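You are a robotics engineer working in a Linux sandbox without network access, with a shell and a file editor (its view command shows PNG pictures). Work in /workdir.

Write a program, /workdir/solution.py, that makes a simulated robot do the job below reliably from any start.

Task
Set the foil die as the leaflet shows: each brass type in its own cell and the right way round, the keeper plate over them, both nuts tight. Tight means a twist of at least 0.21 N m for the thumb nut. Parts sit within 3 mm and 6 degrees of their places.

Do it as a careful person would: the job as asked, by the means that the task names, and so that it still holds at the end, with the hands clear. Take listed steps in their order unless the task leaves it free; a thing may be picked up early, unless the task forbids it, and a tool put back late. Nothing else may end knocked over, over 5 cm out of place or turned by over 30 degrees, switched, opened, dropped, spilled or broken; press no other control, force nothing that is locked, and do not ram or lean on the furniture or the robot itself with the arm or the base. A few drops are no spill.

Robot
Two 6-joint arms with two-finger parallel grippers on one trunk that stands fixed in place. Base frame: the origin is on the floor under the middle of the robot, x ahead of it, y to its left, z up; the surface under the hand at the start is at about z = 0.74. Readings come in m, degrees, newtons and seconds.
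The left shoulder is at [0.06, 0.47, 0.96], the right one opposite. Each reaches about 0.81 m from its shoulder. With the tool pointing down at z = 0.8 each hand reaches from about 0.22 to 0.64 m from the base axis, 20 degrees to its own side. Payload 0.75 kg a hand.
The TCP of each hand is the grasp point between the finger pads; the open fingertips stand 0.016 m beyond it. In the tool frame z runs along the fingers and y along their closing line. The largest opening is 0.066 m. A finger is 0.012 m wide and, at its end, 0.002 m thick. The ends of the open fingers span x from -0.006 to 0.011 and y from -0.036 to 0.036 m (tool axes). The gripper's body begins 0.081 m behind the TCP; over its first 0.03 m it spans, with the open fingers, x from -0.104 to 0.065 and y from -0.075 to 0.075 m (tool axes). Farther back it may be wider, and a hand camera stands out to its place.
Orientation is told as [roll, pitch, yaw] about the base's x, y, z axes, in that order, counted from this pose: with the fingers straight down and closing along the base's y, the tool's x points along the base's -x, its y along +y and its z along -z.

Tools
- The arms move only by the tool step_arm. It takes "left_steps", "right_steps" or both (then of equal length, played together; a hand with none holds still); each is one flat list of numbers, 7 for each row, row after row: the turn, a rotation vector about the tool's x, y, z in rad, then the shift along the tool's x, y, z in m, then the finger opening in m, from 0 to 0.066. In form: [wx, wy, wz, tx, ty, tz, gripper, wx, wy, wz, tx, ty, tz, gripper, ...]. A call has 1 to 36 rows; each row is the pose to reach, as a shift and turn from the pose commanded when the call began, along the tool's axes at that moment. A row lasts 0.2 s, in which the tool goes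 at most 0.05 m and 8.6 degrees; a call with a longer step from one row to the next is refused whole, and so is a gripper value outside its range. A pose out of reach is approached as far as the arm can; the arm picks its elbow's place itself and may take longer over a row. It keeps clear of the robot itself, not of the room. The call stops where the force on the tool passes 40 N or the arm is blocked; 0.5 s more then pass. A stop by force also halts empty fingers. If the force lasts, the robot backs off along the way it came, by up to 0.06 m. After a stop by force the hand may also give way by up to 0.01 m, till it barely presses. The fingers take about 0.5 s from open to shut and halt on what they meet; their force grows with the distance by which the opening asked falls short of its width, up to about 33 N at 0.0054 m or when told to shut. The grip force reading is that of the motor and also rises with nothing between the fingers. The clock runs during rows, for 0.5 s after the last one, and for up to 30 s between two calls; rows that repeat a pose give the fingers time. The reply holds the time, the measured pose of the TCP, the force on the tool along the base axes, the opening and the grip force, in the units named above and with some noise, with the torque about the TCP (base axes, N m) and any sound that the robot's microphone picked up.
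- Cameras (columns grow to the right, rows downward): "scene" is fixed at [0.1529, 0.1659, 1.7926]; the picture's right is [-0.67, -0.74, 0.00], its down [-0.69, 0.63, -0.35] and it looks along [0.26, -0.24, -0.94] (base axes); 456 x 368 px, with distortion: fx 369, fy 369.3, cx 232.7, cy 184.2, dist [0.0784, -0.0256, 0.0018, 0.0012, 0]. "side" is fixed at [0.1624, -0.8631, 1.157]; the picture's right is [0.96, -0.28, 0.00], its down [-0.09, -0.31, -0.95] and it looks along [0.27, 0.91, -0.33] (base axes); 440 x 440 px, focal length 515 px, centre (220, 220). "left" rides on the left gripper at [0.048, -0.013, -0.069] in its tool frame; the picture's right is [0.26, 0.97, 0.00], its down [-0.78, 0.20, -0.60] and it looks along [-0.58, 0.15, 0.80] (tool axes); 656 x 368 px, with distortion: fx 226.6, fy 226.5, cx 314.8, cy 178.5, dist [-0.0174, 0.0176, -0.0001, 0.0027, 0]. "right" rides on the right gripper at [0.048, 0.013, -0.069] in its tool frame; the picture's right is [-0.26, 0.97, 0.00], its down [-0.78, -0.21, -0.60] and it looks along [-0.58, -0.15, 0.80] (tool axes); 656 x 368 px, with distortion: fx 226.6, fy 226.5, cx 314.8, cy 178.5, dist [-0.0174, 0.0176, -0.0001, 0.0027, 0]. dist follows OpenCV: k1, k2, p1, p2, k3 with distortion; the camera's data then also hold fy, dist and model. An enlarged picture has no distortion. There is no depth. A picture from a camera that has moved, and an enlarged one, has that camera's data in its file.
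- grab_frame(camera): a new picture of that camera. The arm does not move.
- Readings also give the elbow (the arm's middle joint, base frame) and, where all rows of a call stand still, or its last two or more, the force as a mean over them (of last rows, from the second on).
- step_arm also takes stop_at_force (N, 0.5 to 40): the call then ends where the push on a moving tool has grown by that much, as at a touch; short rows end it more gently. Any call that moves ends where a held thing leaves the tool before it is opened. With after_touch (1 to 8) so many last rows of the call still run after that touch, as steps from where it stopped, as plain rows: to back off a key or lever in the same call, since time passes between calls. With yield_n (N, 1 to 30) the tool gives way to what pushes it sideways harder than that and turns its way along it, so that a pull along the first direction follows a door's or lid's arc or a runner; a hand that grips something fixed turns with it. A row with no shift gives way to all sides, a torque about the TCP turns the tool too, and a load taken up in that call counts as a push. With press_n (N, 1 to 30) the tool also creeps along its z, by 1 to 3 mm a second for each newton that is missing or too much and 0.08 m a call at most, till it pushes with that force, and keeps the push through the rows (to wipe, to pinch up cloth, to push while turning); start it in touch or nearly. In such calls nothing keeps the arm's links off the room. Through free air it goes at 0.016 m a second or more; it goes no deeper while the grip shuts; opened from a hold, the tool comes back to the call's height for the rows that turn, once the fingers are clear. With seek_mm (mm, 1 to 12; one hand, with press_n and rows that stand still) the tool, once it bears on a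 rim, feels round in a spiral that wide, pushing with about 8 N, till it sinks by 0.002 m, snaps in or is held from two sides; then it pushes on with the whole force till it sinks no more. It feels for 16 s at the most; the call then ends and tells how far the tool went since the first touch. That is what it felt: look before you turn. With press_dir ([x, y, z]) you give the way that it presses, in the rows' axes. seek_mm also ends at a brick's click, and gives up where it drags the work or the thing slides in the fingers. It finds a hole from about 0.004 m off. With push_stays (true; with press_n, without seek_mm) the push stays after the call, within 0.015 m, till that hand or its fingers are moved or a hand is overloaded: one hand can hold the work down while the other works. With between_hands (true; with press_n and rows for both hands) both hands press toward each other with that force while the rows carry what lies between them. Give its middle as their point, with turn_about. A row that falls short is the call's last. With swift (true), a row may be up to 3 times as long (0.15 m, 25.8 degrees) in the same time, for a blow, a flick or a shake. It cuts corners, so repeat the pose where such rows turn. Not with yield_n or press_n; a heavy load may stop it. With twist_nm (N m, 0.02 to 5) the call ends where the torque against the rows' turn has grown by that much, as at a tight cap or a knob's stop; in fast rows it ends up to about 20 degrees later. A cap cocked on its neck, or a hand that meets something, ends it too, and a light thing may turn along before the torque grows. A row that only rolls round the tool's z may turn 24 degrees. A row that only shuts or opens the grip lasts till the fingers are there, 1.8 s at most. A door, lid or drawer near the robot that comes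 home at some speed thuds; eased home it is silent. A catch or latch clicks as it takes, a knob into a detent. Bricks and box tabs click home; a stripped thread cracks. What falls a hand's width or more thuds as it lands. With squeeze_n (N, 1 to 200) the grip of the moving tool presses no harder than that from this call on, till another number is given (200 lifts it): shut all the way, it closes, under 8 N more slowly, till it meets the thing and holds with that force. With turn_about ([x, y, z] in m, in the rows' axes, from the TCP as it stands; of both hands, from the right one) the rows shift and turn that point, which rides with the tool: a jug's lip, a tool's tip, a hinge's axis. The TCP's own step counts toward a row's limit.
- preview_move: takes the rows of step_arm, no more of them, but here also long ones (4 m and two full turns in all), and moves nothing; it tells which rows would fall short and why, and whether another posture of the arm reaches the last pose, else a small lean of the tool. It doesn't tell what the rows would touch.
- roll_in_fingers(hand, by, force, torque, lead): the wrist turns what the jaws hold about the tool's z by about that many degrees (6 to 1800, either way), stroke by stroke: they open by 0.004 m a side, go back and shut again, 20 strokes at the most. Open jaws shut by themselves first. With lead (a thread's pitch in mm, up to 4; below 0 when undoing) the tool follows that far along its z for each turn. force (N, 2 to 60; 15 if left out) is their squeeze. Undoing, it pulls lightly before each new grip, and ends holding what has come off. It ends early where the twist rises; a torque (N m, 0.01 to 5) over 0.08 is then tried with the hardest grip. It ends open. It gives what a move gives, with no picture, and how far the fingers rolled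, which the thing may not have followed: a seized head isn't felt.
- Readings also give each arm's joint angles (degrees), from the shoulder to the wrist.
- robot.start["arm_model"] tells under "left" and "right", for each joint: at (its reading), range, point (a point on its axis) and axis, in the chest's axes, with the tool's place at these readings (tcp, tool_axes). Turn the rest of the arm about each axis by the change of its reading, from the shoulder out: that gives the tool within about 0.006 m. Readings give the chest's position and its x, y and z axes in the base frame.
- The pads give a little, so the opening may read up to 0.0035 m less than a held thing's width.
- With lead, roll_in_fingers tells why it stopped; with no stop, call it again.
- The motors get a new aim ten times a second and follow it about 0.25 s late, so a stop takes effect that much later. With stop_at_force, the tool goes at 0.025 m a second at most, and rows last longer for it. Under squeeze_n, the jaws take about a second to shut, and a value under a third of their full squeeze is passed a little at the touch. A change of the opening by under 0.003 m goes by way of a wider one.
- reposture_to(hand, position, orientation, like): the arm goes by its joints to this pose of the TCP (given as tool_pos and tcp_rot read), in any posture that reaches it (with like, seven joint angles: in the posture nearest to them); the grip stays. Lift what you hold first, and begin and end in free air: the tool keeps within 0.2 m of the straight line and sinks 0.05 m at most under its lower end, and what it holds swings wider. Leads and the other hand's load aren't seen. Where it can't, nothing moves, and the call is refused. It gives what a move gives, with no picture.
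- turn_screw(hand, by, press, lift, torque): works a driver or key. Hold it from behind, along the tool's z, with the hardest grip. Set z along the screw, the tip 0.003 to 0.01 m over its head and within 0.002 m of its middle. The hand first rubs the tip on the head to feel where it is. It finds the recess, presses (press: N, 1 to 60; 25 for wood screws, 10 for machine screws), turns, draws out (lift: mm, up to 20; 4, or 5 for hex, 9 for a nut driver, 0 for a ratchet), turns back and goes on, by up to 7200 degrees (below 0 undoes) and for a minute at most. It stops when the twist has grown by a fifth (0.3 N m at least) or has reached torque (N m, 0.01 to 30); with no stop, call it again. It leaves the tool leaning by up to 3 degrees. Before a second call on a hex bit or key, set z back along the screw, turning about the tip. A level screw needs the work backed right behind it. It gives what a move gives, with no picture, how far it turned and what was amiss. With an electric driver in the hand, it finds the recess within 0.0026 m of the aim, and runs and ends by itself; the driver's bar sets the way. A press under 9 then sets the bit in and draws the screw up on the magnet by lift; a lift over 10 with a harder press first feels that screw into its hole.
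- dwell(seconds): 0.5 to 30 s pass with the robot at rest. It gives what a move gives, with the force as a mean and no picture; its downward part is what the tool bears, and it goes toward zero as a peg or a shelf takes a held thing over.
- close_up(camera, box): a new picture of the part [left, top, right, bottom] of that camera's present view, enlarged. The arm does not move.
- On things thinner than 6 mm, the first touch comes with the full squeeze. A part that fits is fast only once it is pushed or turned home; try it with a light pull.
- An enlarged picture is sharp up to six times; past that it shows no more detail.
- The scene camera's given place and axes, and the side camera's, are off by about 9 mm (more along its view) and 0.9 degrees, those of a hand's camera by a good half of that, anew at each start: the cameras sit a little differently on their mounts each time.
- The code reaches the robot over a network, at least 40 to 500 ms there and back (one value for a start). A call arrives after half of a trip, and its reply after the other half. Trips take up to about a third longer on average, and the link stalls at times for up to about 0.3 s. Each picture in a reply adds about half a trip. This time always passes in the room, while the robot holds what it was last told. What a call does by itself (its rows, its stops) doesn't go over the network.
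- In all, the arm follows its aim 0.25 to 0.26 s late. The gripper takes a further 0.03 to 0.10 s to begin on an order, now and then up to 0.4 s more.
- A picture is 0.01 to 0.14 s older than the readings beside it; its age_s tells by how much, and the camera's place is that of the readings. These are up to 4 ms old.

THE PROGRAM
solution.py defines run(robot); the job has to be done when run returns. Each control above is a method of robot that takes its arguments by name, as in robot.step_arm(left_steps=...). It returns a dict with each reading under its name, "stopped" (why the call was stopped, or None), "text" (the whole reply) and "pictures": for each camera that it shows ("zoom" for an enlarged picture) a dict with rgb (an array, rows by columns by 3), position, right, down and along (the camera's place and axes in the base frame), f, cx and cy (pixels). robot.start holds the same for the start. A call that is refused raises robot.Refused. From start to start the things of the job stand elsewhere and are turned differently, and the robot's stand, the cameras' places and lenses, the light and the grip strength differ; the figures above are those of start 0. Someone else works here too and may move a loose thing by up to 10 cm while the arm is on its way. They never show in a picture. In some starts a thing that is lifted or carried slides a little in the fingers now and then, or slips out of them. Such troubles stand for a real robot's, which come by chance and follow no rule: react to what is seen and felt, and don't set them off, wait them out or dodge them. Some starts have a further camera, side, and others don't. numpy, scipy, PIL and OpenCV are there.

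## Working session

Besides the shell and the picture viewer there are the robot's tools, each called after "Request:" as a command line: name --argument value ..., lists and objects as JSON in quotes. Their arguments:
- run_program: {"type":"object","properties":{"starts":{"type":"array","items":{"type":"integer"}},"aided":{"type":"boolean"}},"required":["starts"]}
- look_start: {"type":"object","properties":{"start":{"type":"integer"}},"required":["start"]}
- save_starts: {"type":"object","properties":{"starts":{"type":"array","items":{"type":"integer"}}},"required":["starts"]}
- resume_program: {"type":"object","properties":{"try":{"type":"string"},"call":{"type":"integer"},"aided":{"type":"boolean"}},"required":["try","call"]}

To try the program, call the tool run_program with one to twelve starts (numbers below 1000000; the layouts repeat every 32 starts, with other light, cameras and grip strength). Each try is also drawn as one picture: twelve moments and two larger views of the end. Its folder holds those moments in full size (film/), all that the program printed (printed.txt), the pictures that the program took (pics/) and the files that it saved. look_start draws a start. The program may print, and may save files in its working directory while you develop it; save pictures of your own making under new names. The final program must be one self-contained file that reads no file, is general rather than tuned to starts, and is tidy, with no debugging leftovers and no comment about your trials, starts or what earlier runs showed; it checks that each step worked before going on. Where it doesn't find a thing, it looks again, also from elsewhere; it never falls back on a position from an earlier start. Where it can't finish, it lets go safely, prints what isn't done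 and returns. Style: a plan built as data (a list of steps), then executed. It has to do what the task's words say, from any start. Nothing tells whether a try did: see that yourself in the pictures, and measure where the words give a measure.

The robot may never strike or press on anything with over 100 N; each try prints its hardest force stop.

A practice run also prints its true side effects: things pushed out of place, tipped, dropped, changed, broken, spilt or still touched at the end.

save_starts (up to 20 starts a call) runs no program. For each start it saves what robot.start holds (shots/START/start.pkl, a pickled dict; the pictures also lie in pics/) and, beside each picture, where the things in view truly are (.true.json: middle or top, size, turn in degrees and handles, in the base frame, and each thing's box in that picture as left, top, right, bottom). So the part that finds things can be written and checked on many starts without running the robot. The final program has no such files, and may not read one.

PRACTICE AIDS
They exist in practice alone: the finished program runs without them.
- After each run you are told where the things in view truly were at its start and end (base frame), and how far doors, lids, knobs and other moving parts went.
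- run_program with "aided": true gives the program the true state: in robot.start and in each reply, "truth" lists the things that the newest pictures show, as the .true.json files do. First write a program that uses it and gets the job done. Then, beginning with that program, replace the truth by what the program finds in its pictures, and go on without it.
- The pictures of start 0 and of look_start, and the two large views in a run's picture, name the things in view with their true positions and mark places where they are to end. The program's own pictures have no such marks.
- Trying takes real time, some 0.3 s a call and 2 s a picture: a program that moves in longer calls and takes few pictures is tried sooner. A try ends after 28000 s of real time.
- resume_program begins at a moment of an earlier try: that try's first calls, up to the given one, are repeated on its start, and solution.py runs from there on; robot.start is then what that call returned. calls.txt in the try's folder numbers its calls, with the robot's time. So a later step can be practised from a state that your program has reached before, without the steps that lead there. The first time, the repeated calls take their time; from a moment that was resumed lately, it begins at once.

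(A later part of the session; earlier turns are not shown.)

View /workdir/runs/054_start159/film.png

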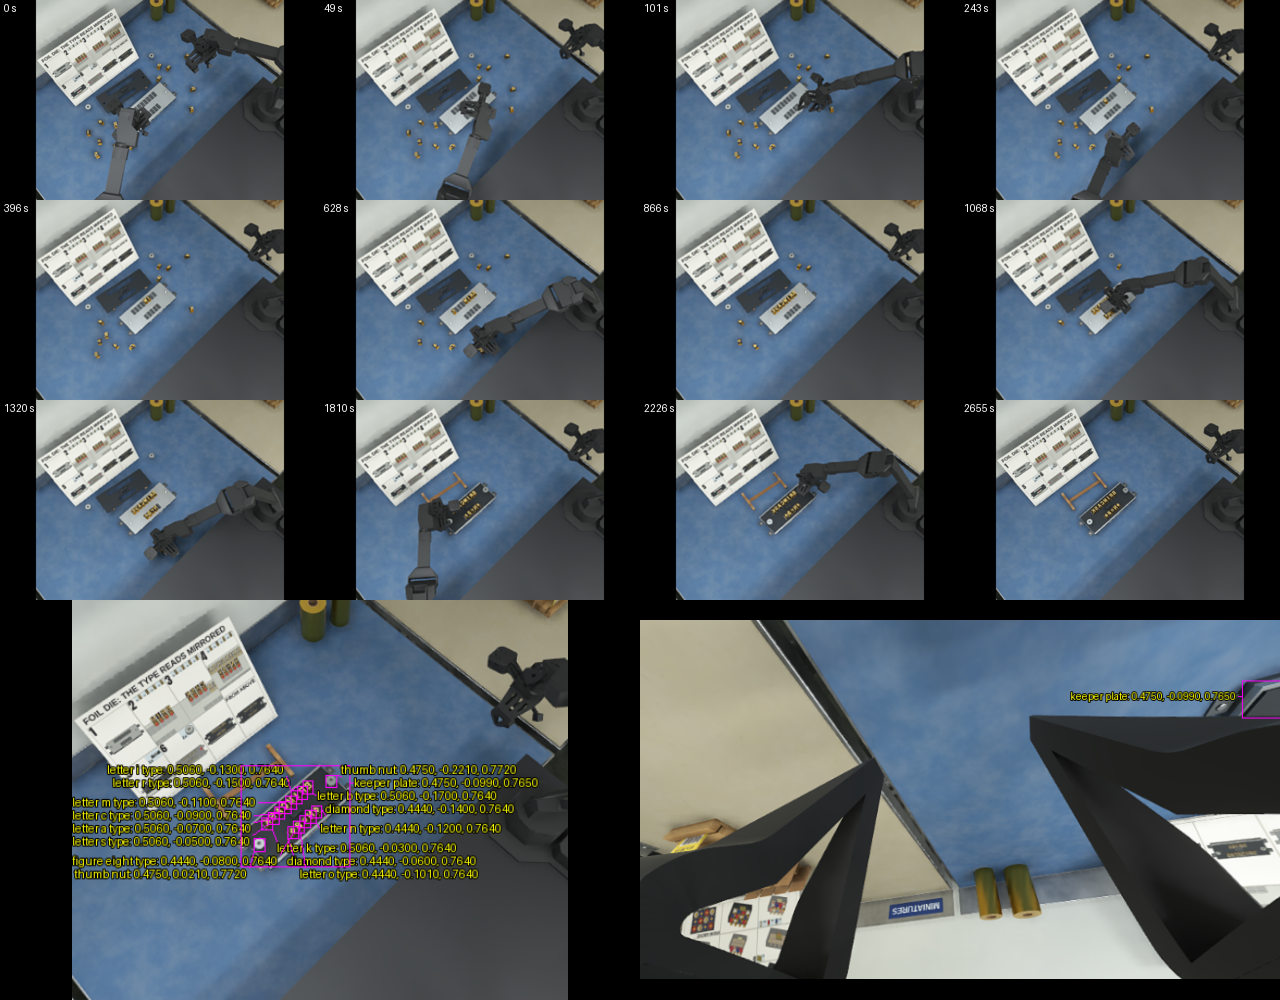

